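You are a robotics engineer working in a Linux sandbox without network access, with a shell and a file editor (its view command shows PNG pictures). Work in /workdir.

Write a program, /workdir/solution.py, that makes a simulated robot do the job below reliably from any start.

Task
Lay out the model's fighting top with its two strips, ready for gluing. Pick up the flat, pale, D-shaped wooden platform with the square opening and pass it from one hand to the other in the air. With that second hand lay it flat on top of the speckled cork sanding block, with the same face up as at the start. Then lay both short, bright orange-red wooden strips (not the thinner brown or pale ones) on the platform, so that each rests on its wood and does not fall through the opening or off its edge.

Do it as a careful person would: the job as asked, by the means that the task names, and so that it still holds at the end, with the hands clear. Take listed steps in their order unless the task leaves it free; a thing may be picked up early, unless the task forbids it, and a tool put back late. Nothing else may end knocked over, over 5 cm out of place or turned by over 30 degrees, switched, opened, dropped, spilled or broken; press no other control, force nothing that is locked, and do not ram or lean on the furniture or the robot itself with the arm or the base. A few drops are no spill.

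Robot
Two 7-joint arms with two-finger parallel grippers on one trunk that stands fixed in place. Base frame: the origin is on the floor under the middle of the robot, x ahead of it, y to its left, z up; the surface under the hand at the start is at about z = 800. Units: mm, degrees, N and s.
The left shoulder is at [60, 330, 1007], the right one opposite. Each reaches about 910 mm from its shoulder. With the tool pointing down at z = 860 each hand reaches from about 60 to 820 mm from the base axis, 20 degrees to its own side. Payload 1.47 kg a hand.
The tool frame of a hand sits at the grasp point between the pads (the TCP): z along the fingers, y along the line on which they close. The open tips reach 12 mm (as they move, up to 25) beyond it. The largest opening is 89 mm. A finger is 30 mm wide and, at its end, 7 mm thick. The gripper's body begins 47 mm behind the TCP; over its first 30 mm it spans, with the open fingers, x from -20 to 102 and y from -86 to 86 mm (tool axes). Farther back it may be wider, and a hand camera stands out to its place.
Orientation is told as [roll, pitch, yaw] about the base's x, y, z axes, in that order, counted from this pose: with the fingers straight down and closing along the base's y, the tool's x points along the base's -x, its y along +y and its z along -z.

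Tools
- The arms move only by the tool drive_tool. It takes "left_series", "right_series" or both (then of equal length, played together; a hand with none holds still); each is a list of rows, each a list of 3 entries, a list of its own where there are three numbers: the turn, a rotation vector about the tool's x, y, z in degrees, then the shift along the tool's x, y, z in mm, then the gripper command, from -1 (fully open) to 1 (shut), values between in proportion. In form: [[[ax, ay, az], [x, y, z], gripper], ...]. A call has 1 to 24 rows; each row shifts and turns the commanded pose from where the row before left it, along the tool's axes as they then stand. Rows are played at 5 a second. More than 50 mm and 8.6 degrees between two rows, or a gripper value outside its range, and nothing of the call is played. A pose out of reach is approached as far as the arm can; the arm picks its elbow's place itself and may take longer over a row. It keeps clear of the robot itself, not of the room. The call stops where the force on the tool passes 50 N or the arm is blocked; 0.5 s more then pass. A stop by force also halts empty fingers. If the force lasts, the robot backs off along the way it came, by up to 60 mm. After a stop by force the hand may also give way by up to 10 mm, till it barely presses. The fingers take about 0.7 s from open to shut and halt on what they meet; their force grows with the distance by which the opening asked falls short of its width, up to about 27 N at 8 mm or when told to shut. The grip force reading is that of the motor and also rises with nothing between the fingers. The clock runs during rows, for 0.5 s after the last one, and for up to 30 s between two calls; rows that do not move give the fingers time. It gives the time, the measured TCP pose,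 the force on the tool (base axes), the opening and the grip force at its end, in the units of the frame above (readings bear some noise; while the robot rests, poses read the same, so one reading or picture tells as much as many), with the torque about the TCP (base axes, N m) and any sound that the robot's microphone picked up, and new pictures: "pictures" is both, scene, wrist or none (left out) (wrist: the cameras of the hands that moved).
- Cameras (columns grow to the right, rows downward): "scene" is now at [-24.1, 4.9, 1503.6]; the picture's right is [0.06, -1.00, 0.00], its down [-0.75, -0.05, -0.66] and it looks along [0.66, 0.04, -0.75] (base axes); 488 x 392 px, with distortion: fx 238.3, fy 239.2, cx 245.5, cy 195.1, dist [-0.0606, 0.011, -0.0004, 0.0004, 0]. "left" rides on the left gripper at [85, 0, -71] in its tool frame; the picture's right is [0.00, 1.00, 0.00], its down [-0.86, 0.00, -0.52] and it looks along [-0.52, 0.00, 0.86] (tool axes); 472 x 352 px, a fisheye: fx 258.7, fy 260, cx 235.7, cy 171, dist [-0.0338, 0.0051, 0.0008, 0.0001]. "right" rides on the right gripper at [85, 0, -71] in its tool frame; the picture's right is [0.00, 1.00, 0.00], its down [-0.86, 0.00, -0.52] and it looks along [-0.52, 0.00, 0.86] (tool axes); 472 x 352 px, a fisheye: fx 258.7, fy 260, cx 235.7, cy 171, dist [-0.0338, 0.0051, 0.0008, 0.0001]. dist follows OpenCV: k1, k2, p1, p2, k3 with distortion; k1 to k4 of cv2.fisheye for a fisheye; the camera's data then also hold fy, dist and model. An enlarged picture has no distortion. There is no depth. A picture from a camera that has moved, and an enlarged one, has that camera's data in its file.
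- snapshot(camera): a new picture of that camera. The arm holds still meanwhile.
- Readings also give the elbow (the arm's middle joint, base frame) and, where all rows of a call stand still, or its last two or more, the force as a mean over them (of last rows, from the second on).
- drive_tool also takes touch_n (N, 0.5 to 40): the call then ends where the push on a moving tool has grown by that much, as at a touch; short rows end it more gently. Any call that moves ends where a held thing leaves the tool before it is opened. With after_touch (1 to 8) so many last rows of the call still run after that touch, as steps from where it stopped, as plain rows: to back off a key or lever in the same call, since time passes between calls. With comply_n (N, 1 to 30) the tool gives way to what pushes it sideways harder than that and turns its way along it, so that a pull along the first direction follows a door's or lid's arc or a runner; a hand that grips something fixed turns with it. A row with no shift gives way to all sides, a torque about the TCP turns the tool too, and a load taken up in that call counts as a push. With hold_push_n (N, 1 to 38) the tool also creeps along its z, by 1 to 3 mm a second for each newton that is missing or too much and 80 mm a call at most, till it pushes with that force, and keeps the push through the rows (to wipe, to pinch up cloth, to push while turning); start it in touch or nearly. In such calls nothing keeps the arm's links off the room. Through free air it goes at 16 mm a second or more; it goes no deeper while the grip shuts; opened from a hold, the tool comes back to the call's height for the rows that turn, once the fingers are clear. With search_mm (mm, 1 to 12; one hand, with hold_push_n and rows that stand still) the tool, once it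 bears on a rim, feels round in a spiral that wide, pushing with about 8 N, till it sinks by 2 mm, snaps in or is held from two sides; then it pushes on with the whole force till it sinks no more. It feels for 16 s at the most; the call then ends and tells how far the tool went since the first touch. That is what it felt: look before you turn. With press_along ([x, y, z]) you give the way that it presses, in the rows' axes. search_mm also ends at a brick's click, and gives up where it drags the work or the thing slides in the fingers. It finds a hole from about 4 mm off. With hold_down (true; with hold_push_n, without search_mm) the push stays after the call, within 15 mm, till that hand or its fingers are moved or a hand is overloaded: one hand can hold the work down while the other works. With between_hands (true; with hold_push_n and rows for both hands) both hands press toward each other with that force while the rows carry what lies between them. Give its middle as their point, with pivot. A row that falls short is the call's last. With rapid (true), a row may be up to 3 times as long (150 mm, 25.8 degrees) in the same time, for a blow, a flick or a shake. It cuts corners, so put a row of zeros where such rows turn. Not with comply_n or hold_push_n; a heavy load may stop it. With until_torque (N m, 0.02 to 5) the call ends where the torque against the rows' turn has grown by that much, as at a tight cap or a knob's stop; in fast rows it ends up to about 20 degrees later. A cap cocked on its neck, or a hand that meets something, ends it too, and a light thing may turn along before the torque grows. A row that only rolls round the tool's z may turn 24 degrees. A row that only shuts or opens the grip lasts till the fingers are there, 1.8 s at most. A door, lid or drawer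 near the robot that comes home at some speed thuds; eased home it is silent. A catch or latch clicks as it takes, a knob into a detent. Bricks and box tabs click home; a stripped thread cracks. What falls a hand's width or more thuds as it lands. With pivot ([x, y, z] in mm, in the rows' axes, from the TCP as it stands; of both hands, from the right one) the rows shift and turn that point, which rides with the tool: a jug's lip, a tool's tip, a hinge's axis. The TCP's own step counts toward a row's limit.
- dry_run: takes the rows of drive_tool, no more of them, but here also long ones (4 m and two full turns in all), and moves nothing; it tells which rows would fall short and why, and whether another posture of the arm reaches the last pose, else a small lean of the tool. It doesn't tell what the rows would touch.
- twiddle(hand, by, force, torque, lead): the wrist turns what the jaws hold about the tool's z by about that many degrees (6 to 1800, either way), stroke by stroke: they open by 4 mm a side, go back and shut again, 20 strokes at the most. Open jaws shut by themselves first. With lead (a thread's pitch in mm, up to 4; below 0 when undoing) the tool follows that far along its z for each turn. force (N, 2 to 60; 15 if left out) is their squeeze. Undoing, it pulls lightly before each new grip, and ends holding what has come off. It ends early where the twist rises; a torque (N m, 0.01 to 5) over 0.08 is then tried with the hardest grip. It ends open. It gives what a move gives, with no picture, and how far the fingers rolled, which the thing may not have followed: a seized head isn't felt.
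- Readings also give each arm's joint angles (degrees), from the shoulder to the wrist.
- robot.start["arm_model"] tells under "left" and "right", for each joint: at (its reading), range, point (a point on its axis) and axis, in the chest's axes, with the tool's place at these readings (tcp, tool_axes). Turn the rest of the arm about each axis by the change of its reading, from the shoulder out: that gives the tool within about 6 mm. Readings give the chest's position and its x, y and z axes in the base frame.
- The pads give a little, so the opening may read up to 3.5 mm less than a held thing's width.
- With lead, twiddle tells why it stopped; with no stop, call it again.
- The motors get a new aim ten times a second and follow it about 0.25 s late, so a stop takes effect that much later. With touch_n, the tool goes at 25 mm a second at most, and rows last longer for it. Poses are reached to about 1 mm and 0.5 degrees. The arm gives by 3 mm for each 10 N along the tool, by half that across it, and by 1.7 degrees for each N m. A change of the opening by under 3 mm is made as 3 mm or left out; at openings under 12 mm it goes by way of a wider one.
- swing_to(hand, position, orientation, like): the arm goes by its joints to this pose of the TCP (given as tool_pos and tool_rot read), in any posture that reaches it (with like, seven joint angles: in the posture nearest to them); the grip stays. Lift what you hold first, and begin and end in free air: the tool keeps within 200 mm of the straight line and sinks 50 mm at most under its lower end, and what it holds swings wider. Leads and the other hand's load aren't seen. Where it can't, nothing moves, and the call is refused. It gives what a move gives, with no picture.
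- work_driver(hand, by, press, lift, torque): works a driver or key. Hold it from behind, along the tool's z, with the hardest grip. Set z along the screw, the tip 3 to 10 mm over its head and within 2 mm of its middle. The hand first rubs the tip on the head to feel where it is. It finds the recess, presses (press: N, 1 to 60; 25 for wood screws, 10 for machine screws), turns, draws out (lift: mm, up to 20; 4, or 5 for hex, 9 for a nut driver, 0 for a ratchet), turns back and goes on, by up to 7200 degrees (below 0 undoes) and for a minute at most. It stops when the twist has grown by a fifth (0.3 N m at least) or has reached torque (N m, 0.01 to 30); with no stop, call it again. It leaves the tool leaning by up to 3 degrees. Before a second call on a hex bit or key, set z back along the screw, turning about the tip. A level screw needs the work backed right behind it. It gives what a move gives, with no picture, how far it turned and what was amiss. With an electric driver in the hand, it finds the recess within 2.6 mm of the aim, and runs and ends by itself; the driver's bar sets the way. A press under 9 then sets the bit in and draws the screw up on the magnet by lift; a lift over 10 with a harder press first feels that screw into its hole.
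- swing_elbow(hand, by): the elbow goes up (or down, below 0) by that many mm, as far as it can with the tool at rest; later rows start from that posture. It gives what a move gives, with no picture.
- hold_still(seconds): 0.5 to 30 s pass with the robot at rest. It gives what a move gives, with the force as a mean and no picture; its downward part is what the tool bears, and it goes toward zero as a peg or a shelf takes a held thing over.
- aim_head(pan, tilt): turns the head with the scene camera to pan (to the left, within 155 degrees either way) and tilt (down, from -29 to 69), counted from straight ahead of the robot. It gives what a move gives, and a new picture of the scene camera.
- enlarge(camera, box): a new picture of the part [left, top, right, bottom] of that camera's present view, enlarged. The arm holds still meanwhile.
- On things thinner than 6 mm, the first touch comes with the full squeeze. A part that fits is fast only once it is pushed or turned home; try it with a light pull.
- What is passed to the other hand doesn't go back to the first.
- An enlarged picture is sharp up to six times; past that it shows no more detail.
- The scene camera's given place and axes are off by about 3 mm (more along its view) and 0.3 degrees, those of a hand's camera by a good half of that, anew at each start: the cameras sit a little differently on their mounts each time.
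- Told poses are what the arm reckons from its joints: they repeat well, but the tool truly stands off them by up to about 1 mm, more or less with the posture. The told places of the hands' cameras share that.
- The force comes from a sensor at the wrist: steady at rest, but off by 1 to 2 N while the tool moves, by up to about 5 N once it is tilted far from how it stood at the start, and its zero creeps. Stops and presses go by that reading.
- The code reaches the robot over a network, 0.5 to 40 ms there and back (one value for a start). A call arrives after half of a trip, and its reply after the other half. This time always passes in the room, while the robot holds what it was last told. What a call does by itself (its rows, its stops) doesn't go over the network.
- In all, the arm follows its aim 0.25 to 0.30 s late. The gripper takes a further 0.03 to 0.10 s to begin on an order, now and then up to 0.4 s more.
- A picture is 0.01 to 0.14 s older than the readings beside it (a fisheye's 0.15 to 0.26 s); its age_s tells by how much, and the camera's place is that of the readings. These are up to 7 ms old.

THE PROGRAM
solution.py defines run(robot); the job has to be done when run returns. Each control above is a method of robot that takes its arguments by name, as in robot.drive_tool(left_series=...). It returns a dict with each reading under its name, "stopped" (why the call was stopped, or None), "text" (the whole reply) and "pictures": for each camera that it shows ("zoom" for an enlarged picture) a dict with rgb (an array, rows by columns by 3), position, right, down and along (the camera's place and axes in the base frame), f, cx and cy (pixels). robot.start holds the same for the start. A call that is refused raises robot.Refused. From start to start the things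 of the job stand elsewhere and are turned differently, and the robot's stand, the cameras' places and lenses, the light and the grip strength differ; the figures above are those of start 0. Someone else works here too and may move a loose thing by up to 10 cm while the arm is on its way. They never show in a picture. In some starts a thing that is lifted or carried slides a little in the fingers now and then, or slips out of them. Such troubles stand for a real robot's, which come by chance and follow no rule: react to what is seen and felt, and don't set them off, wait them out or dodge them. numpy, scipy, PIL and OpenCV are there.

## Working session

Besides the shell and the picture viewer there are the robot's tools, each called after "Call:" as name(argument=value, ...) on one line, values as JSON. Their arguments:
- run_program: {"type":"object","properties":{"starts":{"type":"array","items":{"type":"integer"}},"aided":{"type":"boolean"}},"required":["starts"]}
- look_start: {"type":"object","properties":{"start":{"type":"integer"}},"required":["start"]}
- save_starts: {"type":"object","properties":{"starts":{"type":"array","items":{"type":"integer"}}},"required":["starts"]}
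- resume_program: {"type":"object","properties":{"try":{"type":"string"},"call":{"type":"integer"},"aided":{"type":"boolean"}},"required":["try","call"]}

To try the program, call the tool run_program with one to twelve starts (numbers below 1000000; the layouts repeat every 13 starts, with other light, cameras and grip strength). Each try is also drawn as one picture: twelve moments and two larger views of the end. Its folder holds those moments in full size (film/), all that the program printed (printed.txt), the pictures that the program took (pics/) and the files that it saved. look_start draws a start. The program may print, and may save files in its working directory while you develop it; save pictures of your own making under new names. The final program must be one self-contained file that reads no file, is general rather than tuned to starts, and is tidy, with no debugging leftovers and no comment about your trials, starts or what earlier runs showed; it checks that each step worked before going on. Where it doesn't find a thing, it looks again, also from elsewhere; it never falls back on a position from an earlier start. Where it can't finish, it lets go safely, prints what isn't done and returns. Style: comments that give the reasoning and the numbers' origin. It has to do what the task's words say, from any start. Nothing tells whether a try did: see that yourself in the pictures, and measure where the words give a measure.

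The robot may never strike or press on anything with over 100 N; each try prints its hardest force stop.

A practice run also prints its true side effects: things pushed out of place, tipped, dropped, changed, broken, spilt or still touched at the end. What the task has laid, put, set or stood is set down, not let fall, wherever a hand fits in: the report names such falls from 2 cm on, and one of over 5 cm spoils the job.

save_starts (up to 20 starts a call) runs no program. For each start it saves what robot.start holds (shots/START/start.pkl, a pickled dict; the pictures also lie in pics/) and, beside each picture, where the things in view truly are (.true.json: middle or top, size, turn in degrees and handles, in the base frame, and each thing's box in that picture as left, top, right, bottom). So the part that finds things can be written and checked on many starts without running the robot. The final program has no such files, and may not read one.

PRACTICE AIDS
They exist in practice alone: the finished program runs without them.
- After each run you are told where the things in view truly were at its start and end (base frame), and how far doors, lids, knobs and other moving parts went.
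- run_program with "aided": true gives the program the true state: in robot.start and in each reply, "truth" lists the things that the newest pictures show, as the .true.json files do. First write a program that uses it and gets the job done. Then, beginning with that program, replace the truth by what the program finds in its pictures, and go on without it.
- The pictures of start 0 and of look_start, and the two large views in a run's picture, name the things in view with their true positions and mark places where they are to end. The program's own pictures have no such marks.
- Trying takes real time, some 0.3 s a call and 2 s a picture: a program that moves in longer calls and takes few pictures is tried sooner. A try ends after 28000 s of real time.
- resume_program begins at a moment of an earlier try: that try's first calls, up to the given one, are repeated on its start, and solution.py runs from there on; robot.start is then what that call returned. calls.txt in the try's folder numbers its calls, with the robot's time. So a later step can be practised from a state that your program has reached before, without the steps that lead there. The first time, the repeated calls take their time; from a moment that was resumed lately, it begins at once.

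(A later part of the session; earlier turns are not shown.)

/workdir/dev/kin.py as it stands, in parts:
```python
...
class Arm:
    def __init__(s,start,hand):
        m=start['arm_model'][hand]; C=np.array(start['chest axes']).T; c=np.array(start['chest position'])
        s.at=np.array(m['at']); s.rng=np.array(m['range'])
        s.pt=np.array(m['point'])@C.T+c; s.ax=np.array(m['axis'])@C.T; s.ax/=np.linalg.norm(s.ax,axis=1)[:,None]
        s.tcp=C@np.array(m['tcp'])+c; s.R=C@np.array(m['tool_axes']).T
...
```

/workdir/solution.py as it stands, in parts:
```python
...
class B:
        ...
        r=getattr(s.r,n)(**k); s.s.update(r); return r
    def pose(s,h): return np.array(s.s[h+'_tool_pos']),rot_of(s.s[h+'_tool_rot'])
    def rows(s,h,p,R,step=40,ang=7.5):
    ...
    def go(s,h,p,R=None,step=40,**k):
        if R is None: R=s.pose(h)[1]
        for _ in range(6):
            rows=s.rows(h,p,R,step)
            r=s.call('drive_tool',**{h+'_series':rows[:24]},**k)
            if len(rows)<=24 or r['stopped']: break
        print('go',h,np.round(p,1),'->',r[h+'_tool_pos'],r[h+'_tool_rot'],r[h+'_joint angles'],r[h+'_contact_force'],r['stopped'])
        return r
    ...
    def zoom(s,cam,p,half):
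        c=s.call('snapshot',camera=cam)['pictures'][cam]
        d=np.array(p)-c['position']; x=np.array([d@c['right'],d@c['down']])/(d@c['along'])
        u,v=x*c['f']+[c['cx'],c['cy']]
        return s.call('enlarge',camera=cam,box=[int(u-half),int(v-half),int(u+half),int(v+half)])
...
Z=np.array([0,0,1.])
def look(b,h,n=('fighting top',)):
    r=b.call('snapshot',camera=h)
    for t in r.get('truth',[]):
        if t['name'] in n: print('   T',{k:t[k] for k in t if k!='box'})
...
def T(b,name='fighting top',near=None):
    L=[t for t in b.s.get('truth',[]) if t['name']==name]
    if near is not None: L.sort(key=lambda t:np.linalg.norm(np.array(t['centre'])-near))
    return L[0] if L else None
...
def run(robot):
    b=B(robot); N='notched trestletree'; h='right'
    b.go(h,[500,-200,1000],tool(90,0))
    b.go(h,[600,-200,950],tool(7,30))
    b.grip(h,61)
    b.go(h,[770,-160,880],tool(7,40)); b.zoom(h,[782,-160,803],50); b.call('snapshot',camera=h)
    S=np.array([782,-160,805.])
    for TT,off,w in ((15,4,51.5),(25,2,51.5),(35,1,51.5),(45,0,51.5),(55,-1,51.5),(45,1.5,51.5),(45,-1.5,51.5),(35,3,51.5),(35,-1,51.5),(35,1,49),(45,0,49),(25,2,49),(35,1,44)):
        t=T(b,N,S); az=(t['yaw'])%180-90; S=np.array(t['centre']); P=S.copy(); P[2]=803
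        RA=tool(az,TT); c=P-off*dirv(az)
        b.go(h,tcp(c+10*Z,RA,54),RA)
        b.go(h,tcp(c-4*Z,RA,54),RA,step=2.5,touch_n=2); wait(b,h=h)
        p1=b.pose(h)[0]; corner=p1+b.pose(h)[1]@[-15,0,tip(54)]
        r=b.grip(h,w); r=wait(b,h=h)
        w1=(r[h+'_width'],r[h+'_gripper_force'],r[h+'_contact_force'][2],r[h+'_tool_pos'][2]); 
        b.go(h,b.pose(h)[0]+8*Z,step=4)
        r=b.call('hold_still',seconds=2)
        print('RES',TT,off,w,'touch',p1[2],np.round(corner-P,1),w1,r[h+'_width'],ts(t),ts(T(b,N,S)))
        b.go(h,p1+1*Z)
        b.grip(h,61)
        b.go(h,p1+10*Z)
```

View /tmp/sanding.png

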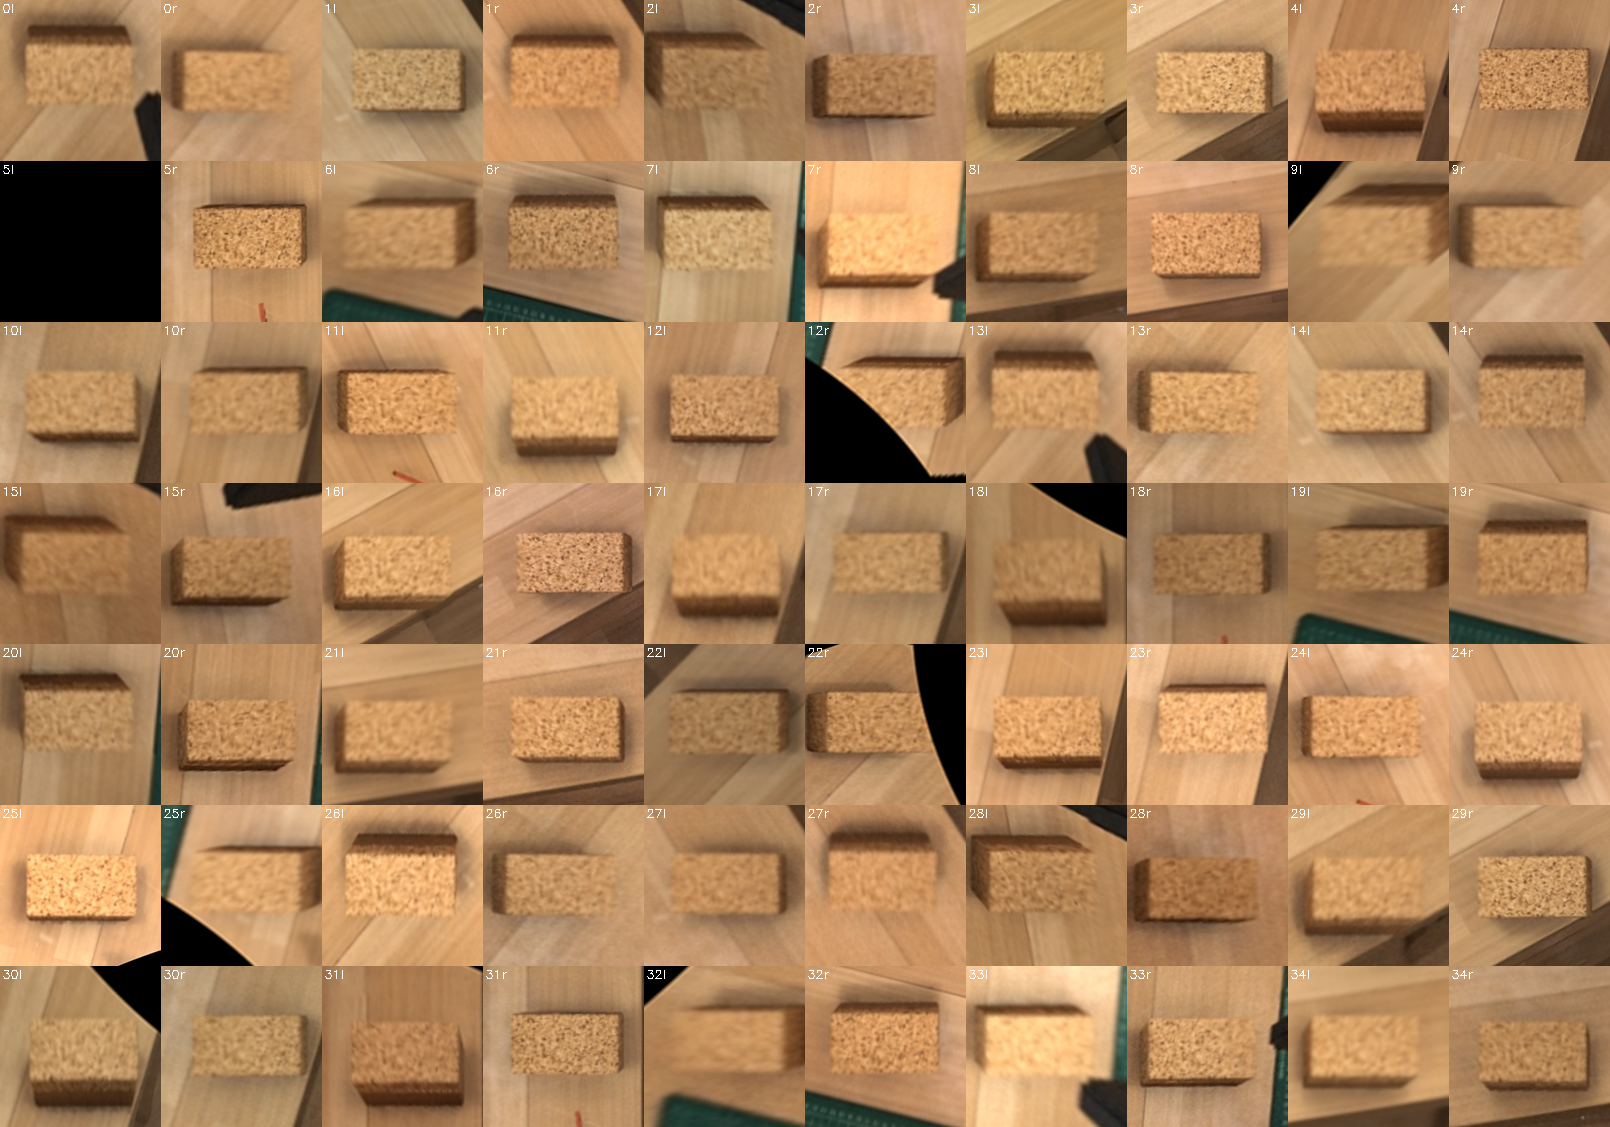

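View /tmp/notched.png

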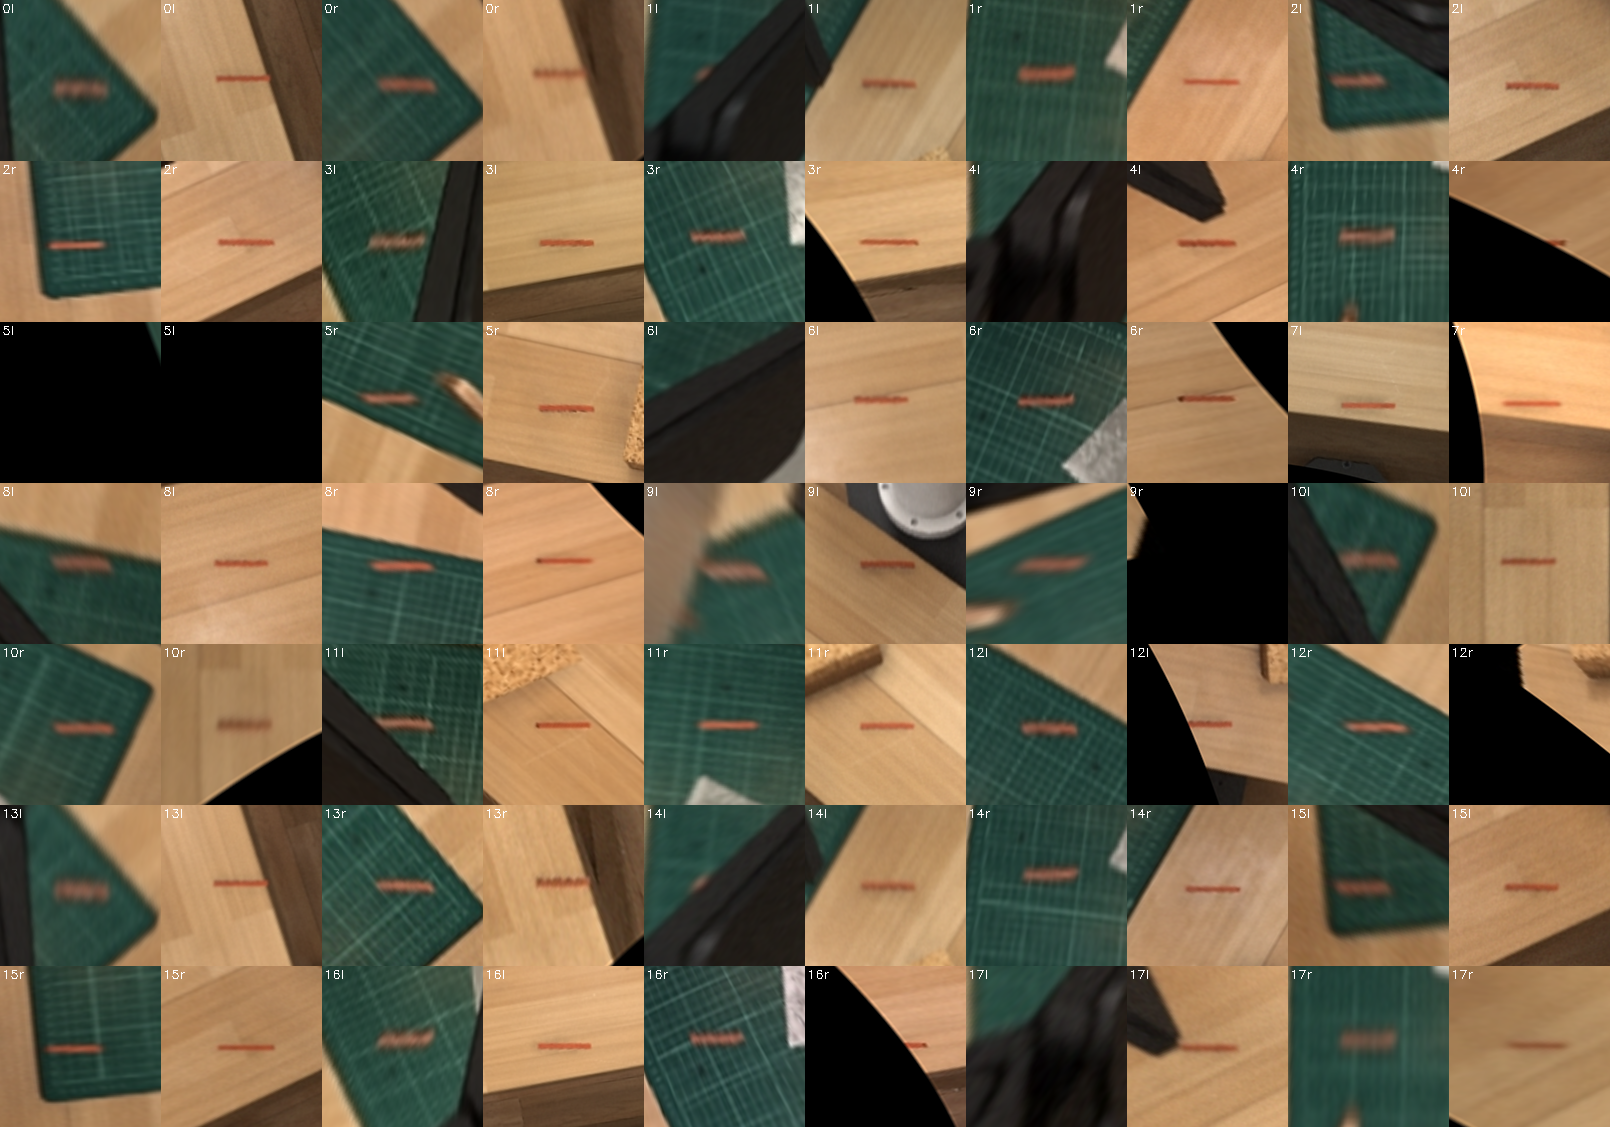

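```bash
mkdir -p /workdir/dev/src; cd /workdir/dev/src; cat > a_base.py <<'E'
"""Lay out a model's fighting top on the cork block, with its two strips on it.

Units are mm, degrees and N; places are in the robot's base frame.
"""
import math
from dataclasses import dataclass, replace

import cv2
import numpy as np
from scipy.optimize import least_squares
from scipy.spatial.transform import Rotation

UP = np.array([0.0, 0.0, 1.0])
BENCH = 800.0
WIDE_OPEN = 89.0


class Trouble(Exception):
    """A step didn't work; looking again and repeating it may."""


class Unfinished(Exception):
    """The job can't be finished."""


def sin(degrees):
    return math.sin(math.radians(degrees))


def cos(degrees):
    return math.cos(math.radians(degrees))


def wrap(degrees, period=360.0):
    return (degrees + period / 2) % period - period / 2


def heading(degrees):
    return np.array([cos(degrees), sin(degrees), 0.0])


def bearing(vector):
    return math.degrees(math.atan2(vector[1], vector[0]))


def apart(a, b):
    """Distance as seen from above."""
    return math.hypot(a[0] - b[0], a[1] - b[1])


def at_height(point, z):
    return np.array([point[0], point[1], z])


def turn_between(axes, other):
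    return Rotation.from_matrix(axes.T @ other).as_rotvec(degrees=True)


@dataclass(frozen=True)
class Thing:
    """Something lying flat: the middle of its top face and the heading of its u axis."""
    kind: str
    point: np.ndarray
    yaw: float
    score: float = 0.0

    @property
    def axes(self):
        return np.column_stack([heading(self.yaw), heading(self.yaw + 90), UP])

    def local(self, point):
        return self.axes.T @ (point - self.point)


@dataclass(frozen=True)
class Stance:
    """A tool pose whose fingers close level. They lean by `lean` from straight down
    toward the heading `yaw`, with the hand's camera on the upper side."""
    point: np.ndarray
    yaw: float
    lean: float

    @property
    def axes(self):
        x = cos(self.lean) * heading(self.yaw) + sin(self.lean) * UP
        z = sin(self.lean) * heading(self.yaw) - cos(self.lean) * UP
        return np.column_stack([x, np.cross(z, x), z])

    def shifted(self, shift):
        return replace(self, point=self.point + shift)


def toe(opening):
    """The fingers' lowest corner, in tool axes. The fingers swing on 55 mm links, so
    their tips stand 12 mm beyond the TCP when open and 25 mm when nearly shut."""
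    return np.array([-15.0, 0.0, math.sqrt(55 ** 2 - (opening / 2 - 9) ** 2) - 29.7])
E
cat > b_arm.py <<'E'


class Rig:
    """The robot, with its latest readings."""

    def __init__(self, robot):
        self.robot = robot
        self.now = dict(robot.start)

    def call(self, name, **arguments):
        try:
            reply = getattr(self.robot, name)(**arguments)
        except self.robot.Refused as refusal:
            raise Trouble(f"{name} was refused: {refusal}") from refusal
        self.now.update(reply)
        return reply


class Arm:
    TRAVEL = BENCH + 95
    STEP, TURN = 42.0, 7.5

    def __init__(self, rig, side):
        self.rig, self.side = rig, side
        self.outward = 1 if side == "left" else -1
        self.shoulder = np.array(rig.now["chest position"]) + [60, 330 * self.outward, 0]
        self.asked = WIDE_OPEN
        self.hold = None

    def read(self, name):
        return np.array(self.rig.now[f"{self.side}_{name}"], float)

    def pose(self):
        turned = Rotation.from_euler("xyz", self.read("tool_rot"), degrees=True)
        return self.read("tool_pos"), turned.as_matrix() @ np.diag([-1.0, 1.0, -1.0])

    def stance(self):
        point, axes = self.pose()
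        wound = bearing(point - self.shoulder) + self.outward * self.read("joint angles")[6]
        yaw = wound + wrap(bearing(axes[:, 1]) + 90 - wound)
        return Stance(point, yaw, math.degrees(math.atan2(axes[2, 0], -axes[2, 2])))

    def twist(self, stance):
        return wrap(stance.yaw - bearing(stance.point - self.shoulder))

    def stretch(self, stance):
        x, y, z = stance.axes.T @ (self.shoulder - stance.point)
        return math.hypot(math.hypot(x, y) - 76, z + 247)

    def strain(self, stance):
        stretch = self.stretch(stance)
        if stretch > 644:
            return math.inf
        return (max(0, stretch - 560) / 40) ** 2 + (max(0, 260 - stretch) / 40) ** 2 \
            + (max(0, abs(self.twist(stance)) - 60) / 30) ** 2

    def around(self, direction, radius, z):
        return at_height(self.shoulder + radius * heading(direction), z)

    def poses(self, stances, step, turn):
        here, poses = self.stance(), []
        for there in stances:
            yaw = bearing(there.point - self.shoulder) + self.twist(there)
            count = math.ceil(max(np.linalg.norm(there.point - here.point) / step,
                                  math.hypot(yaw - here.yaw, there.lean - here.lean) / turn, 1))
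            for part in np.arange(1, count + 1) / count:
                poses.append(Stance(here.point + part * (there.point - here.point),
                                    here.yaw + part * (yaw - here.yaw),
                                    here.lean + part * (there.lean - here.lean)))
            here = poses[-1]
        return poses

    def rows(self, poses):
        (point, axes), rows = self.pose(), []
        for pose in poses:
            rows.append([turn_between(axes, pose.axes).tolist(),
                         (axes.T @ (pose.point - point)).tolist(), self.command()])
            point, axes = pose.point, pose.axes
        return rows

    def command(self):
        return 1 - 2 * self.asked / WIDE_OPEN

    def play(self, rows, rest=2, **options):
        rows = rows + [[[0, 0, 0], [0, 0, 0], self.command()]] * rest
        return self.rig.call("drive_tool", **{f"{self.side}_series": rows}, **options)["stopped"]

    def can(self, stances):
        poses = self.poses(stances, 250, 35)
        if len(poses) > 24:
            return False
        reply = self.rig.call("dry_run", **{f"{self.side}_series": self.rows(poses)})
        return "every row is in reach" in reply["text"]

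    def follow(self, stances, step=STEP, **options):
        poses = self.poses(stances, step, self.TURN)
        for first in range(0, len(poses), 22):
            part = poses[first:first + 22]
            stopped = self.play(self.rows(part), **options)
            if stopped and "left the tool" in stopped and not self.hold:
                return self.follow(stances, step, **options)
            self.check_hold()
            point, axes = self.pose()
            if stopped or np.linalg.norm(point - part[-1].point) > 4 \
                    or np.linalg.norm(turn_between(axes, part[-1].axes)) > 1:
                raise Trouble(f"the {self.side} hand didn't arrive ({stopped or 'out of reach'})")

    def check_hold(self):
        if self.hold and not self.hold.fits(self.read("width")):
            kind, self.hold = self.hold.kind, None
            raise Trouble(f"the {kind} left the {self.side} hand")

    def routes(self, goal):
        here = self.stance()
        if apart(here.point, goal.point) < 20 and abs(wrap(goal.yaw - here.yaw)) < 15:
            yield [goal]
        start, end = (replace(s, point=at_height(s.point, max(s.point[2], self.TRAVEL)))
                      for s in (here, goal))
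        yield [start, end, goal]
        middle = (start.point + end.point) / 2
        radius = np.clip(apart(middle, self.shoulder), 400, 520)
        easy = self.around(bearing(middle - self.shoulder), radius, middle[2])
        yield [start, replace(start, point=easy), replace(end, point=easy), end, goal]
        if not self.hold:
            easy = at_height(easy, max(easy[2], BENCH + 200))
            yield [start, Stance(easy, start.yaw, 0), Stance(easy, end.yaw, 0), end, goal]

    def route(self, goal, *then):
        return next((route for route in self.routes(goal) if self.can(route + list(then))), None)

    def go(self, goal):
        route = self.route(goal)
        if route is None:
            raise Trouble(f"the {self.side} hand finds no way")
        self.follow(route)

    def set_jaws(self, opening):
        if opening != self.asked:
            self.asked = opening
            self.play([], rest=1)

    def park(self):
        direction = 45 * self.outward
        goal = Stance(self.around(direction, 350, BENCH + 290), direction, 20)
        if np.linalg.norm(self.pose()[0] - goal.point) > 10:
            self.go(goal)

    def lower(self, goal, margin=6.0):
        """Down to `goal` till something bears. Returns how far above `goal` that was."""
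        self.follow([goal.shifted(UP * margin)], step=10, touch_n=6)
        height = margin
        for _ in range(3):
            poses = self.poses([goal.shifted(-UP * margin)], 1.2, self.TURN)
            stopped = self.play(self.rows(poses[:24]), rest=0, touch_n=2)
            self.play([])
            self.check_hold()
            if not stopped:
                raise Trouble(f"the {self.side} hand felt nothing under it")
            before, height = height, self.pose()[0][2] - goal.point[2]
            if height < 1 or before - height < 0.5:
                break
        return height

    def rise(self, by):
        self.follow([self.stance().shifted(UP * by)], step=20)
E
cat > d_job.py <<'E'


@dataclass(frozen=True)
class Grip:
    kind: str
    turn: float
    lean: float
    offset: np.ndarray
    width: float
    opening: float
    ask: float
    cost: float = 0.0

    def stance(self, point, yaw):
        stance = Stance(point, yaw + self.turn, self.lean)
        return stance.shifted(-stance.axes @ self.offset)

    def fits(self, reading):
        return abs(reading - self.width) < 3


def make_grip(kind, turn, lean, ahead, width, opening, ask, depth=0.0, cost=0.0):
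    level = Stance(np.zeros(3), 0, lean).axes.T
    offset = toe(width) + level @ [ahead, 0, THICK + depth]
    return Grip(kind, turn, lean, offset, width, opening, ask, cost)


def patch_middle(lean):
    return min(15.0, (cos(lean) ** 2 - sin(lean) ** 2) / max(sin(lean) * cos(lean), 1e-3))


PASS_LEAN = 58.0
THICK = 3.0


def passing_grips():
    return [make_grip("platform", 0, PASS_LEAN, 7.0, 73.7, 84, 69),
            make_grip("platform", 180, PASS_LEAN, 23.5, 73.7, 84, 69, cost=0.5)]


def carrying_grips():
    grips = []
    for lean in (20, 32, 45, 55):
        ahead = patch_middle(lean)
        grips += [make_grip("platform", turn, lean, ahead - 5 * cos(turn), 73.7, 84, 69,
                            cost=lean / 30) for turn in (0, 180)]
        grips += [make_grip("platform", turn, lean, ahead, 56.6, 66, 52, cost=1 + lean / 30)
                  for turn in (90, -90)]
    return grips


def taking_grip(given):
    level = Stance(np.zeros(3), 0, given.lean).axes
    giver_ahead = (level @ (given.offset - toe(given.width)))[0]
    if given.turn == 0:
        ahead, most = max(26.0, 32.5 - giver_ahead), 30.0
    else:
        ahead, most = max(9.5, 32.5 - giver_ahead), 15.0
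    if ahead > most:
        return None
    return make_grip("platform", 180 - given.turn, 60, ahead, 73.7, 85, 69, depth=7)


def strip_grips():
    grips = [make_grip("strip", turn, lean, patch_middle(lean), 5, 20, 0, cost=lean / 25)
             for turn in (0, 180) for lean in (0, 15, 30, 45)]
    grips += [make_grip("strip", turn + skew, 45, 0, 5, 20 + abs(skew) / 4, 0,
                        cost=2 + abs(skew) / 8)
              for turn in (0, 180) for skew in (-55, -45, -30, -15, 15, 30, 45, 55)]
    return grips


class Job:
    HOVER = 55.0
    PASS_HEIGHT = BENCH + 75
    SEAT = 23.5

    def __init__(self, robot):
        self.rig = Rig(robot)
        self.arms = [Arm(self.rig, side) for side in ("left", "right")]
        self.eyes = Eyes(self.rig, self.arms)
        self.taker = None
        self.platform = self.block = None
        self.strips = []

    def other(self, arm):
        return self.arms[arm is self.arms[0]]

    def approach(self, options):
        """options: (cost, arm, hover stance, later stances, payload)"""
        options = sorted((o for o in options if o[0] < math.inf), key=lambda o: o[0])
        for cost, arm, hover, then, payload in options[:12]:
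            if not self.other(arm).hold:
                self.other(arm).park()
            route = arm.route(hover, *then)
            if route:
                arm.follow(route)
                return arm, payload
        raise Trouble("no hand finds a way there")

    def pick(self, thing, choices):
        for _ in range(4):
            options = []
            for cost, arm, grip in choices(thing):
                stance = grip.stance(thing.point, thing.yaw)
                options.append((cost + grip.cost + arm.strain(stance), arm,
                                stance.shifted(UP * self.HOVER), [stance], grip))
            arm, grip = self.approach(options)
            arm.set_jaws(WIDE_OPEN)
            expected, thing = thing, self.eyes.measure(arm, thing)
            if apart(thing.point, expected.point) < 18 and abs(wrap(thing.yaw - expected.yaw)) < 12:
                break
        else:
            raise Trouble(f"the {thing.kind} isn't seen twice in one place")
        stance = grip.stance(thing.point, thing.yaw)
        swing = (toe(grip.width) - toe(grip.opening))[2] * cos(grip.lean)
        arm.asked = grip.opening
        arm.follow([stance.shifted(UP * 30)], step=10)
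        height = arm.lower(stance.shifted(-UP * swing))
        arm.follow([stance.shifted(UP * (height + 0.3))])
        arm.set_jaws(grip.ask)
        if not grip.fits(arm.read("width")):
            arm.set_jaws(grip.opening)
            arm.rise(self.HOVER)
            raise Trouble(f"the {arm.side} hand missed the {thing.kind}")
        arm.hold = replace(grip, turn=180 * round(grip.turn / 180)) if thing.kind == "strip" else grip
        arm.rise(self.HOVER)
        return arm

    def set_down(self, arm, point, yaw, opening):
        stance = arm.hold.stance(point, yaw)
        arm.follow([stance.shifted(UP * 25)], step=15)
        height = arm.lower(stance, margin=9)
        arm.hold = None
        arm.set_jaws(opening)
        arm.rise(self.HOVER)
        arm.set_jaws(WIDE_OPEN)
        return height

    def block_yaws(self):
        return [(self.block.yaw + turn, cost) for turn, cost in
                ((0, 0), (180, 0), (90, 6), (270, 6), (45, 9), (135, 9), (225, 9), (315, 9))]

    def laying_strain(self, arm, grip):
        point = self.block.point + UP * THICK
        return min(cost + arm.strain(grip.stance(point, yaw)) for yaw, cost in self.block_yaws())

    def fetch(self, arm):
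        options = []
        for point in self.eyes.free_spots([self.block] + self.strips):
            radial = bearing(point - arm.shoulder)
            for yaw in radial + np.arange(0, 360, 30):
                stance = arm.hold.stance(point + UP * THICK, yaw)
                again = min(g.cost + arm.strain(g.stance(point, yaw)) for g in passing_grips())
                cost = arm.strain(stance) + 2 * again + apart(point, arm.pose()[0]) / 100 \
                    + abs(wrap(stance.yaw - arm.stance().yaw)) / 90
                options.append((cost, arm, stance.shifted(UP * self.HOVER), [stance], (point, yaw)))
        _, (point, yaw) = self.approach(options)
        self.platform = Thing("platform", point + UP * THICK, yaw)
        self.set_down(arm, self.platform.point, yaw, arm.hold.opening)

    def pass_platform(self):
        def choices(platform):
            for arm in self.arms:
                lay = self.laying_strain(self.other(arm), taking_grip(passing_grips()[0]))
                yield from ((lay, arm, grip) for grip in passing_grips())
                yield from ((lay + 12, arm, grip) for grip in carrying_grips())

        giver = self.pick(self.platform, choices)
        if giver.hold.lean != PASS_LEAN:
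            self.fetch(giver)
            return
        taker = self.other(giver)
        grip = taking_grip(giver.hold)
        options = []
        for point in self.eyes.free_spots([self.block] + self.strips):
            point = at_height(point, self.PASS_HEIGHT)
            for across in range(-30, 31, 15):
                yaw = -90 * giver.outward + across - giver.hold.turn
                stance = giver.hold.stance(point, yaw)
                cost = giver.strain(stance) + taker.strain(grip.stance(point, yaw)) \
                    + (apart(point, self.platform.point) + apart(point, self.block.point)) / 150
                options.append((cost, giver, stance, [], (point, yaw)))
        _, (point, yaw) = self.approach(options)
        self.platform = Thing("platform", at_height(point, BENCH + THICK), yaw)
        back = lambda stance, by: stance.shifted(-by * stance.axes[:, 2])
        taker.asked = grip.opening
        taker.go(back(grip.stance(point, yaw), 70))
        giver.hold = self.eyes.measure_hold(giver)
        giver.follow([giver.hold.stance(point, yaw)])
        grip = taking_grip(giver.hold)
        stance = grip.stance(point, yaw)
        taker.follow([back(stance, 40)], step=20)
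        taker.follow([stance], step=5, touch_n=5)
        taker.set_jaws(grip.ask)
        if not grip.fits(taker.read("width")):
            raise Trouble("the second hand missed the platform")
        taker.hold, giver.hold, self.taker = grip, None, taker
        giver.set_jaws(WIDE_OPEN)
        giver.follow([back(giver.stance(), 70)], step=15)
        giver.park()

    def lay_platform(self):
        arm = self.taker
        for _ in range(4):
            options = []
            for yaw, cost in self.block_yaws():
                stance = arm.hold.stance(self.block.point + UP * THICK, yaw)
                hover = stance.shifted(UP * 45 - 80 * heading(stance.yaw))
                options.append((cost + arm.strain(stance) + arm.strain(hover), arm, hover,
                                [stance.shifted(UP * 25), stance], yaw - self.block.yaw))
            _, turn = self.approach(options)
            expected, self.block = self.block, self.eyes.measure(arm, self.block)
            if apart(self.block.point, expected.point) < 25 and abs(wrap(self.block.yaw - expected.yaw)) < 15:
                break
        arm.hold = self.eyes.measure_hold(arm)
        self.platform = Thing("platform", self.block.point + UP * THICK, self.block.yaw + turn)
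        self.set_down(arm, self.platform.point, self.platform.yaw, 86)
        self.platform = self.eyes.measure(arm, self.platform)

    def seat(self, side):
        return self.platform.point + self.platform.axes @ [1.5, side * self.SEAT, THICK]

    def lay_strip(self, strip, side):
        def choices(_):
            for arm in self.arms:
                for grip in strip_grips():
                    held = replace(grip, turn=0)
                    lay = min(arm.strain(held.stance(self.seat(side), self.platform.yaw + turn))
                              for turn in (0, 180))
                    yield lay, arm, grip

        arm = self.pick(strip, choices)
        for _ in range(4):
            options = []
            for turn in (0, 180):
                stance = arm.hold.stance(self.seat(side), self.platform.yaw + turn)
                hover = stance.shifted(UP * 45 - 45 * heading(stance.yaw))
                options.append((arm.strain(stance) + abs(arm.twist(stance) - arm.twist(arm.stance())) / 180,
                                arm, hover, [stance.shifted(UP * 25), stance], turn))
            _, turn = self.approach(options)
            expected, self.platform = self.platform, self.eyes.measure(arm, self.platform)
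            if apart(self.platform.point, expected.point) < 25 and abs(wrap(self.platform.yaw - expected.yaw)) < 15:
                break
        self.set_down(arm, self.seat(side), self.platform.yaw + turn, 14)
        self.platform = self.eyes.measure(arm, self.platform)

    def do(self):
        for arm in self.arms:
            arm.park()
        self.platform, self.block, self.strips = self.eyes.survey()
        while not self.taker:
            self.pass_platform()
        self.lay_platform()
        for strip, side in zip(self.strips, (1, -1)):
            self.lay_strip(strip, side)
        for arm in self.arms:
            arm.park()


def run(robot):
    Job(robot).do()
E
cat > c_truth.py <<'E'

NAMES={'platform':'fighting top','block':'sanding block','strip':'notched trestletree'}
def project(c,P):
    d=P-c['position']; x=d@c['right']; y=d@c['down']; z=d@c['along']
    m=c.get('model')
    if m=='fisheye':
        r=np.hypot(x,y)+1e-9; t=np.arctan2(r,z); k=c['dist']; t2=t*t
        s=t*(1+t2*(k[0]+t2*(k[1]+t2*(k[2]+t2*k[3]))))/r; x,y=x*s,y*s
    else:
        x,y=x/z,y/z
        if m=='radial':
            k=c['dist']; r2=x*x+y*y; s=1+r2*(k[0]+r2*(k[1]+r2*k[4])); x,y=x*s,y*s
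    return np.stack([x*c['f']+c['cx'],y*c.get('fy',c['f'])+c['cy']],-1)
class Eyes:
    def __init__(s,rig,arms): s.rig=rig; s.arms=arms; s.seen=list(rig.now['truth'])
    def snap(s,cam):
        r=s.rig.call('snapshot',camera=cam); s.seen+=r['truth']; return r['pictures'][cam]
    def zoom(s,cam,c,p,rad):
        px=project(c,np.array([p+rad*heading(a) for a in range(0,360,45)]))
        H,W=c['rgb'].shape[:2]; lo=np.clip(px.min(0),0,[W,H]); hi=np.clip(px.max(0),0,[W,H])
        if (hi-lo).min()>10:
            r=s.rig.call('enlarge',camera=cam,box=[int(v) for v in (*lo,*hi)]); s.seen+=r['truth']
    def things(s,kind,L):
        out=[]
        for t in L[::-1]:
            if t['name']==NAMES[kind]:
                th=Thing(kind,np.array(t['centre'],float)+UP*t['size'][2]/2,t['yaw'])
                if all(apart(th.point,o.point)>20 for o in out): out.append(th)
        return out
    def survey(s):
        c=s.snap('scene'); pan=s.rig.now['head pan, tilt'][0]; s.turned=pan>22
        d=45 if s.turned else 0
        for a,b in ((450,0),(780,0),(450,330),(780,-330),(450,-330),(780,330)):
            s.zoom('scene',c,a*heading(d)+b*heading(d+90)+UP*800,230)
        for arm in s.arms: s.snap(arm.side)
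        return s.things('platform',s.seen)[0],s.things('block',s.seen)[0],s.things('strip',s.seen)
    def measure(s,arm,thing):
        c=s.snap(arm.side); L=s.things(thing.kind,s.rig.now['truth'])
        if not L: raise Trouble('not seen')
        t=min(L,key=lambda t:apart(t.point,thing.point))
        s.zoom(arm.side,c,t.point,80 if t.kind=='block' else 55)
        if t.kind!='platform': t=replace(t,yaw=thing.yaw+wrap(t.yaw-thing.yaw,180))
        print('  measure',t.kind,t.point,t.yaw)
        return t
    def measure_hold(s,arm):
        c=s.snap(arm.side); t=s.things('platform',s.rig.now['truth'])[0]; p,R=arm.pose()
        tl=[x for x in s.rig.now['truth'] if x['name']=='fighting top'][0]
        s.zoom(arm.side,c,t.point,50)
        off=R.T@(t.point-p); print('  hold',arm.hold.offset.round(1),off.round(1),tl['tilt'],wrap(arm.stance().yaw-t.yaw))
        return arm.hold
    def free_spots(s,avoid):
        out=[]
        for x in range(300,800,40):
            for y in range(-300,600,40):
                p=np.array([x,y,800.]); depth=(x+y)/2**.5 if s.turned else x
                if depth<450: continue
                if any(apart(p,t['centre'])<110 for t in s.seen if t['name']!='fighting top'): continue
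                out.append(p)
        return out
E
cat > z_debug.py <<'E'

np.set_printoptions(precision=1,suppress=True,linewidth=200)
_call=Rig.call
def _logged(self,name,**k):
    r=_call(self,name,**k); self.n=getattr(self,'n',0)+1
    if name=='drive_tool':
        h='left' if 'left_series' in k else 'right'
        print(self.n,f"t{r['t']:.0f}",h[0],len(k[h+'_series']),'p',np.array(r[h+'_tool_pos']),'r',np.array(r[h+'_tool_rot']).round(),'q',np.array(r[h+'_joint angles']).astype(int),'ez',int(r[h+'_elbow'][2]),'w',r[h+'_width'],'F',np.array(r[h+'_contact_force']),('' if not r['stopped'] else 'TOUCH' if 'changed by' in r['stopped'] else r['stopped'][:110]))
    elif name=='dry_run':
        if 'every row is in reach' not in r['text']: print(self.n,'DRY',r['text'][:170].replace('\n',' '))
    elif name in('snapshot','enlarge'): print(self.n,name,k)
    else: print(self.n,name,k,r['stopped'])
    return r
Rig.call=_logged
def _trace(cls,name):
    f=getattr(cls,name)
    def g(self,*a,**k):
        print('>>',name,*[x.side if isinstance(x,Arm) else (x.kind,x.point,round(x.yaw,1)) if isinstance(x,Thing) else '' if callable(x) or isinstance(x,list) else x for x in a])
        r=f(self,*a,**k)
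        if name in('approach','lower'): print('<<',name,r if name=='lower' else (r[0].side,r[1]))
        return r
    setattr(cls,name,g)
for _n in ('pick','fetch','pass_platform','lay_platform','lay_strip','set_down','approach'): _trace(Job,_n)
_trace(Arm,'lower')
E
cat a_base.py b_arm.py c_truth.py d_job.py z_debug.py > ../../solution.py; cd /workdir; python3 -c "import solution"
```

```text
(no output)
```

Call:
run_program(starts=[10,2], aided=true)

```text
start 10: the program ran to its end; ended at 141 s after 109 calls; force stops 0; side effects: none; picture: runs/012_start10/film.png
truly, at the start (base frame, mm): fighting top middle [781.0, 97.0, 805.0], turned -86.0 degrees; sanding block middle [451.0, 42.0, 815.0], turned -167.0 degrees; notched trestletree middle [705.0, -178.0, 805.0], turned -155.0 degrees; notched trestletree middle [471.0, 366.0, 802.0], turned 180.0 degrees
truly, at the end (base frame, mm): fighting top middle [450.0, 43.0, 832.0], turned -168.0 degrees; sanding block middle [451.0, 42.0, 815.0], turned -167.0 degrees; notched trestletree middle [442.0, 66.0, 835.0], turned -168.0 degrees; notched trestletree middle [454.0, 19.0, 835.0], turned -167.0 degrees
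truly, parts that move: drill switch turns from -12 (shut) to 12 (open) degrees: -12 at the start, -12 to -12 on the way, -12 at the end; drill chuck turns from 0 (shut) to 360 (open) degrees: 0 at the start, 0 to 0 on the way, 0 at the end; drill quill slides from 0 (shut) to 30 (open) mm: -0 at the start, -0 to -0 on the way, -0 at the end; drill feed lever turns from 0 (shut) to 60 (open) degrees: -0 at the start, -0 to -0 on the way, -0 at the end
w 20.0 F [-0.4  0.5  0. ] 
>> lower Stance(point=array([ 705. , -178. ,  828.8]), yaw=25.0, lean=0)
89 t115 r 5 p [ 705.4 -178.   834.4] r [   0.    0. -155.] q [ 157  -93  -71   66 -100  105   17] ez 1006 w 20.0 F [0.  0.5 0.1] 
90 t117 r 10 p [ 705.6 -177.8  827.1] r [   0.   -0. -155.] q [ 157  -94  -72   67 -101  104   17] ez 1002 w 20.0 F [-0.1  0.9  0.7] TOUCH
91 t118 r 2 p [ 705.5 -177.7  827.1] r [   0.   -0. -155.] q [ 157  -94  -72   67 -101  104   17] ez 1002 w 20.0 F [0.  0.8 0.3] 
<< lower -1.6909083394700701
92 t119 r 3 p [ 705.6 -177.8  827.1] r [  -0.    0. -155.] q [ 157  -94  -72   67 -100  104   17] ez 1002 w 20.0 F [-0.3  0.7  0.3] 
93 t120 r 1 p [ 705.  -178.2  828. ] r [  -0.    0. -155.] q [ 156  -94  -72   67 -100  104   17] ez 1002 w 5.1 F [1.1 1.  2.3] 
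94 t122 r 5 p [ 705.2 -178.1  882.4] r [  -0.    0. -155.] q [159 -88 -70  63 -97 108  16] ez 1032 w 5.1 F [-0.4  0.6  0. ] 
>> approach 
96 t125 r 14 p [399.   55.4 901.7] r [   0.   -0. -168.] q [168 -92 -67 106 -86 112  82] ez 1013 w 5.1 F [-0.5  0.5  0.2] 
<< approach ('right', 0)
97 snapshot {'camera': 'right'}
98 enlarge {'camera': 'right', 'box': [179, 5, 360, 181]}
  measure platform [450.   43.  833.5] -168.0
>> set_down right [443.6  65.7 836.5] -168.0 14
99 t127 r 6 p [444.1  64.8 883.1] r [   0.    0. -168.] q [170 -92 -69  98 -90 110  76] ez 1009 w 5.1 F [-0.5  0.5  0.2] 
>> lower Stance(point=array([443.6,  65.7, 858.4]), yaw=12.0, lean=0)
100 t128 r 4 p [443.5  66.5 868. ] r [   0.    0. -168.] q [170 -93 -71  99 -90 109  77] ez 1003 w 5.1 F [-0.4  0.4  0.2] 
101 t131 r 16 p [443.7  65.8 858.4] r [   0.   -0. -168.] q [169 -94 -72  99 -91 108  76] ez 1001 w 5.1 F [-0.7  0.6  0.5] TOUCH
102 t132 r 2 p [443.7  65.8 858.4] r [   0.   -0. -168.] q [169 -94 -72  99 -91 108  76] ez 1001 w 5.1 F [-0.7  0.4  0.3] 
<< lower -0.014558498627479821
103 t133 r 1 p [443.7  65.8 858.4] r [   0.   -0. -168.] q [169 -94 -72  99 -91 108  76] ez 1001 w 14.1 F [-0.6  0.4  0.1] 
104 t135 r 5 p [443.   65.5 913.3] r [  -0.   -0. -168.] q [171 -89 -68  96 -86 111  76] ez 1029 w 14.1 F [-0.2  0.3  0.2] 
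105 t136 r 1 p [443.   65.5 913.1] r [  -0.   -0. -168.] q [171 -89 -68  96 -86 111  76] ez 1029 w 88.8 F [-0.2  0.3  0.1] 
106 snapshot {'camera': 'right'}
107 enlarge {'camera': 'right', 'box': [189, 81, 343, 221]}
  measure platform [450.   43.  833.5] -168.0
109 t141 r 21 p [ 308.9 -578.  1088.6] r [  0.  20. 135.] q [  93 -104  -17  128  -80  151   69] ez 980 w 88.8 F [-0.5  0.5  0.3]

start 2: the program crashed; ended at 114 s after 87 calls; force stops 0; side effects: none; picture: runs/012_start2/film.png
truly, at the start (base frame, mm): fighting top middle [831.0, 97.0, 805.0], turned -86.0 degrees; sanding block middle [570.0, -103.0, 815.0], turned -10.0 degrees; notched trestletree middle [745.0, -197.0, 805.0], turned -6.0 degrees; notched trestletree middle [491.0, 46.0, 802.0], turned -115.0 degrees; pin vice middle [771.0, 191.0, 810.0], turned -22.0 degrees; glue tube middle [798.0, 206.0, 807.0], turned -141.0 degrees
truly, at the end (base frame, mm): fighting top middle [569.0, -103.0, 832.0], turned 170.0 degrees; sanding block middle [570.0, -103.0, 815.0], turned -10.0 degrees; notched trestletree middle [745.0, -197.0, 805.0], turned -6.0 degrees; notched trestletree middle [468.0, -27.0, 802.0], turned -114.0 degrees; walnut batten middle [791.0, 37.0, 804.0], turned -129.0 degrees; pin vice middle [771.0, 191.0, 810.0], turned -22.0 degrees; nail file middle [832.0, 149.0, 805.0], turned -12.0 degrees; empty zip bag middle [846.0, -20.0, 804.0], its own corners [[824.0, 56.0, 804.0], [779.0, -71.0, 804.0], [866.0, -102.0, 804.0], [911.0, 24.0, 804.0]], 100% lying open; black bottle cap middle [839.0, 175.0, 807.0], turned -90.0 degrees; paper scrap middle [845.0, 198.0, 804.0], its own corners [[820.0, 210.0, 803.0], [824.0, 162.0, 803.0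], [884.0, 188.0, 804.0], [865.0, 219.0, 806.0]], 100% lying open; steel rule middle [811.0, 270.0, 803.0], turned 151.0 degrees; lime strip middle [856.0, 232.0, 804.0], turned 151.0 degrees; flat marker middle [857.0, 253.0, 807.0], turned 156.0 degrees
large {'camera': 'right', 'box': [158, 161, 307, 304]}
  measure platform [ 569.  -103.   833.5] 170.0
>> lay_strip ('strip', array([491. ,  46. , 803.5]), -115.0) 1
>> pick ('strip', array([491. ,  46. , 803.5]), -115.0) 
>> approach 
77 t103 r 17 p [491.4  45.6 881.1] r [  -0.   -0. -115.] q [166 -83 -78  93 -82 101  16] ez 1051 w 88.7 F [ 0.4  0.  -0.3] 
<< approach ('right', Grip(kind='strip', turn=180, lean=0, offset=array([ 0. ,  0. , 21.9]), width=5, opening=20, ask=0, cost=0.0))
78 snapshot {'camera': 'right'}
79 enlarge {'camera': 'right', 'box': [155, 87, 313, 223]}
  measure strip [491.   46.  803.5] -115.0
80 t104 r 5 p [491.   46.4 855.7] r [   0.    0. -115.] q [166 -86 -79  95 -85 100  16] ez 1036 w 19.7 F [ 0.2 -0.2  0.3] 
>> lower Stance(point=array([491. ,  46. , 825.8]), yaw=65.0, lean=0)
81 t106 r 5 p [491.3  46.3 831. ] r [   0.    0. -115.] q [165 -87 -81  96 -86  97  17] ez 1027 w 19.7 F [ 0.2 -0.2  0.2] 
82 t108 r 10 p [491.2  46.7 825.5] r [   0.    0. -115.] q [165 -87 -82  96 -87  97  17] ez 1024 w 19.7 F [ 0.1 -0.3  0.4] TOUCH
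83 t109 r 2 p [491.3  46.7 825.5] r [   0.    0. -115.] q [165 -87 -82  96 -87  97  17] ez 1024 w 19.7 F [ 0.3 -0.2  0.3] 
<< lower -0.29090833947009287
84 t111 r 3 p [491.3  45.6 825.3] r [   0.    0. -115.] q [165 -87 -82  96 -87  97  17] ez 1024 w 19.7 F [0.4 0.  0.2] 
85 t112 r 1 p [491.4  45.6 825.3] r [   0.    0. -115.] q [165 -87 -82  96 -86  97  16] ez 1024 w 0.0 F [ 0.4 -0.1  0.4] 
86 t112 r 1 p [491.3  45.6 825.3] r [   0.    0. -115.] q [165 -87 -82  96 -86  97  16] ez 1024 w 20.1 F [ 0.3 -0.1  0.2] 
87 t114 r 5 p [490.5  45.3 880.5] r [   0.    0. -115.] q [165 -82 -78  94 -82 100  16] ez 1053 w 20.1 F [ 0.3 -0.3  0. ] 
Traceback (most recent call last):
  File "solution.py", line 582, in run
    Job(robot).do()
    ~~~~~~~~~~~~~^^
  File "solution.py", line 576, in do
    self.lay_strip(strip, side)
    ~~~~~~~~~~~~~~^^^^^^^^^^^^^
  File "solution.py", line 601, in g
    r=f(self,*a,**k)
  File "solution.py", line 553, in lay_strip
    arm = self.pick(strip, choices)
  File "solution.py", line 601, in g
    r=f(self,*a,**k)
  File "solution.py", line 445, in pick
    raise Trouble(f"the {arm.side} hand missed the {thing.kind}")
<run_path>.Trouble: the right hand missed the strip
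```

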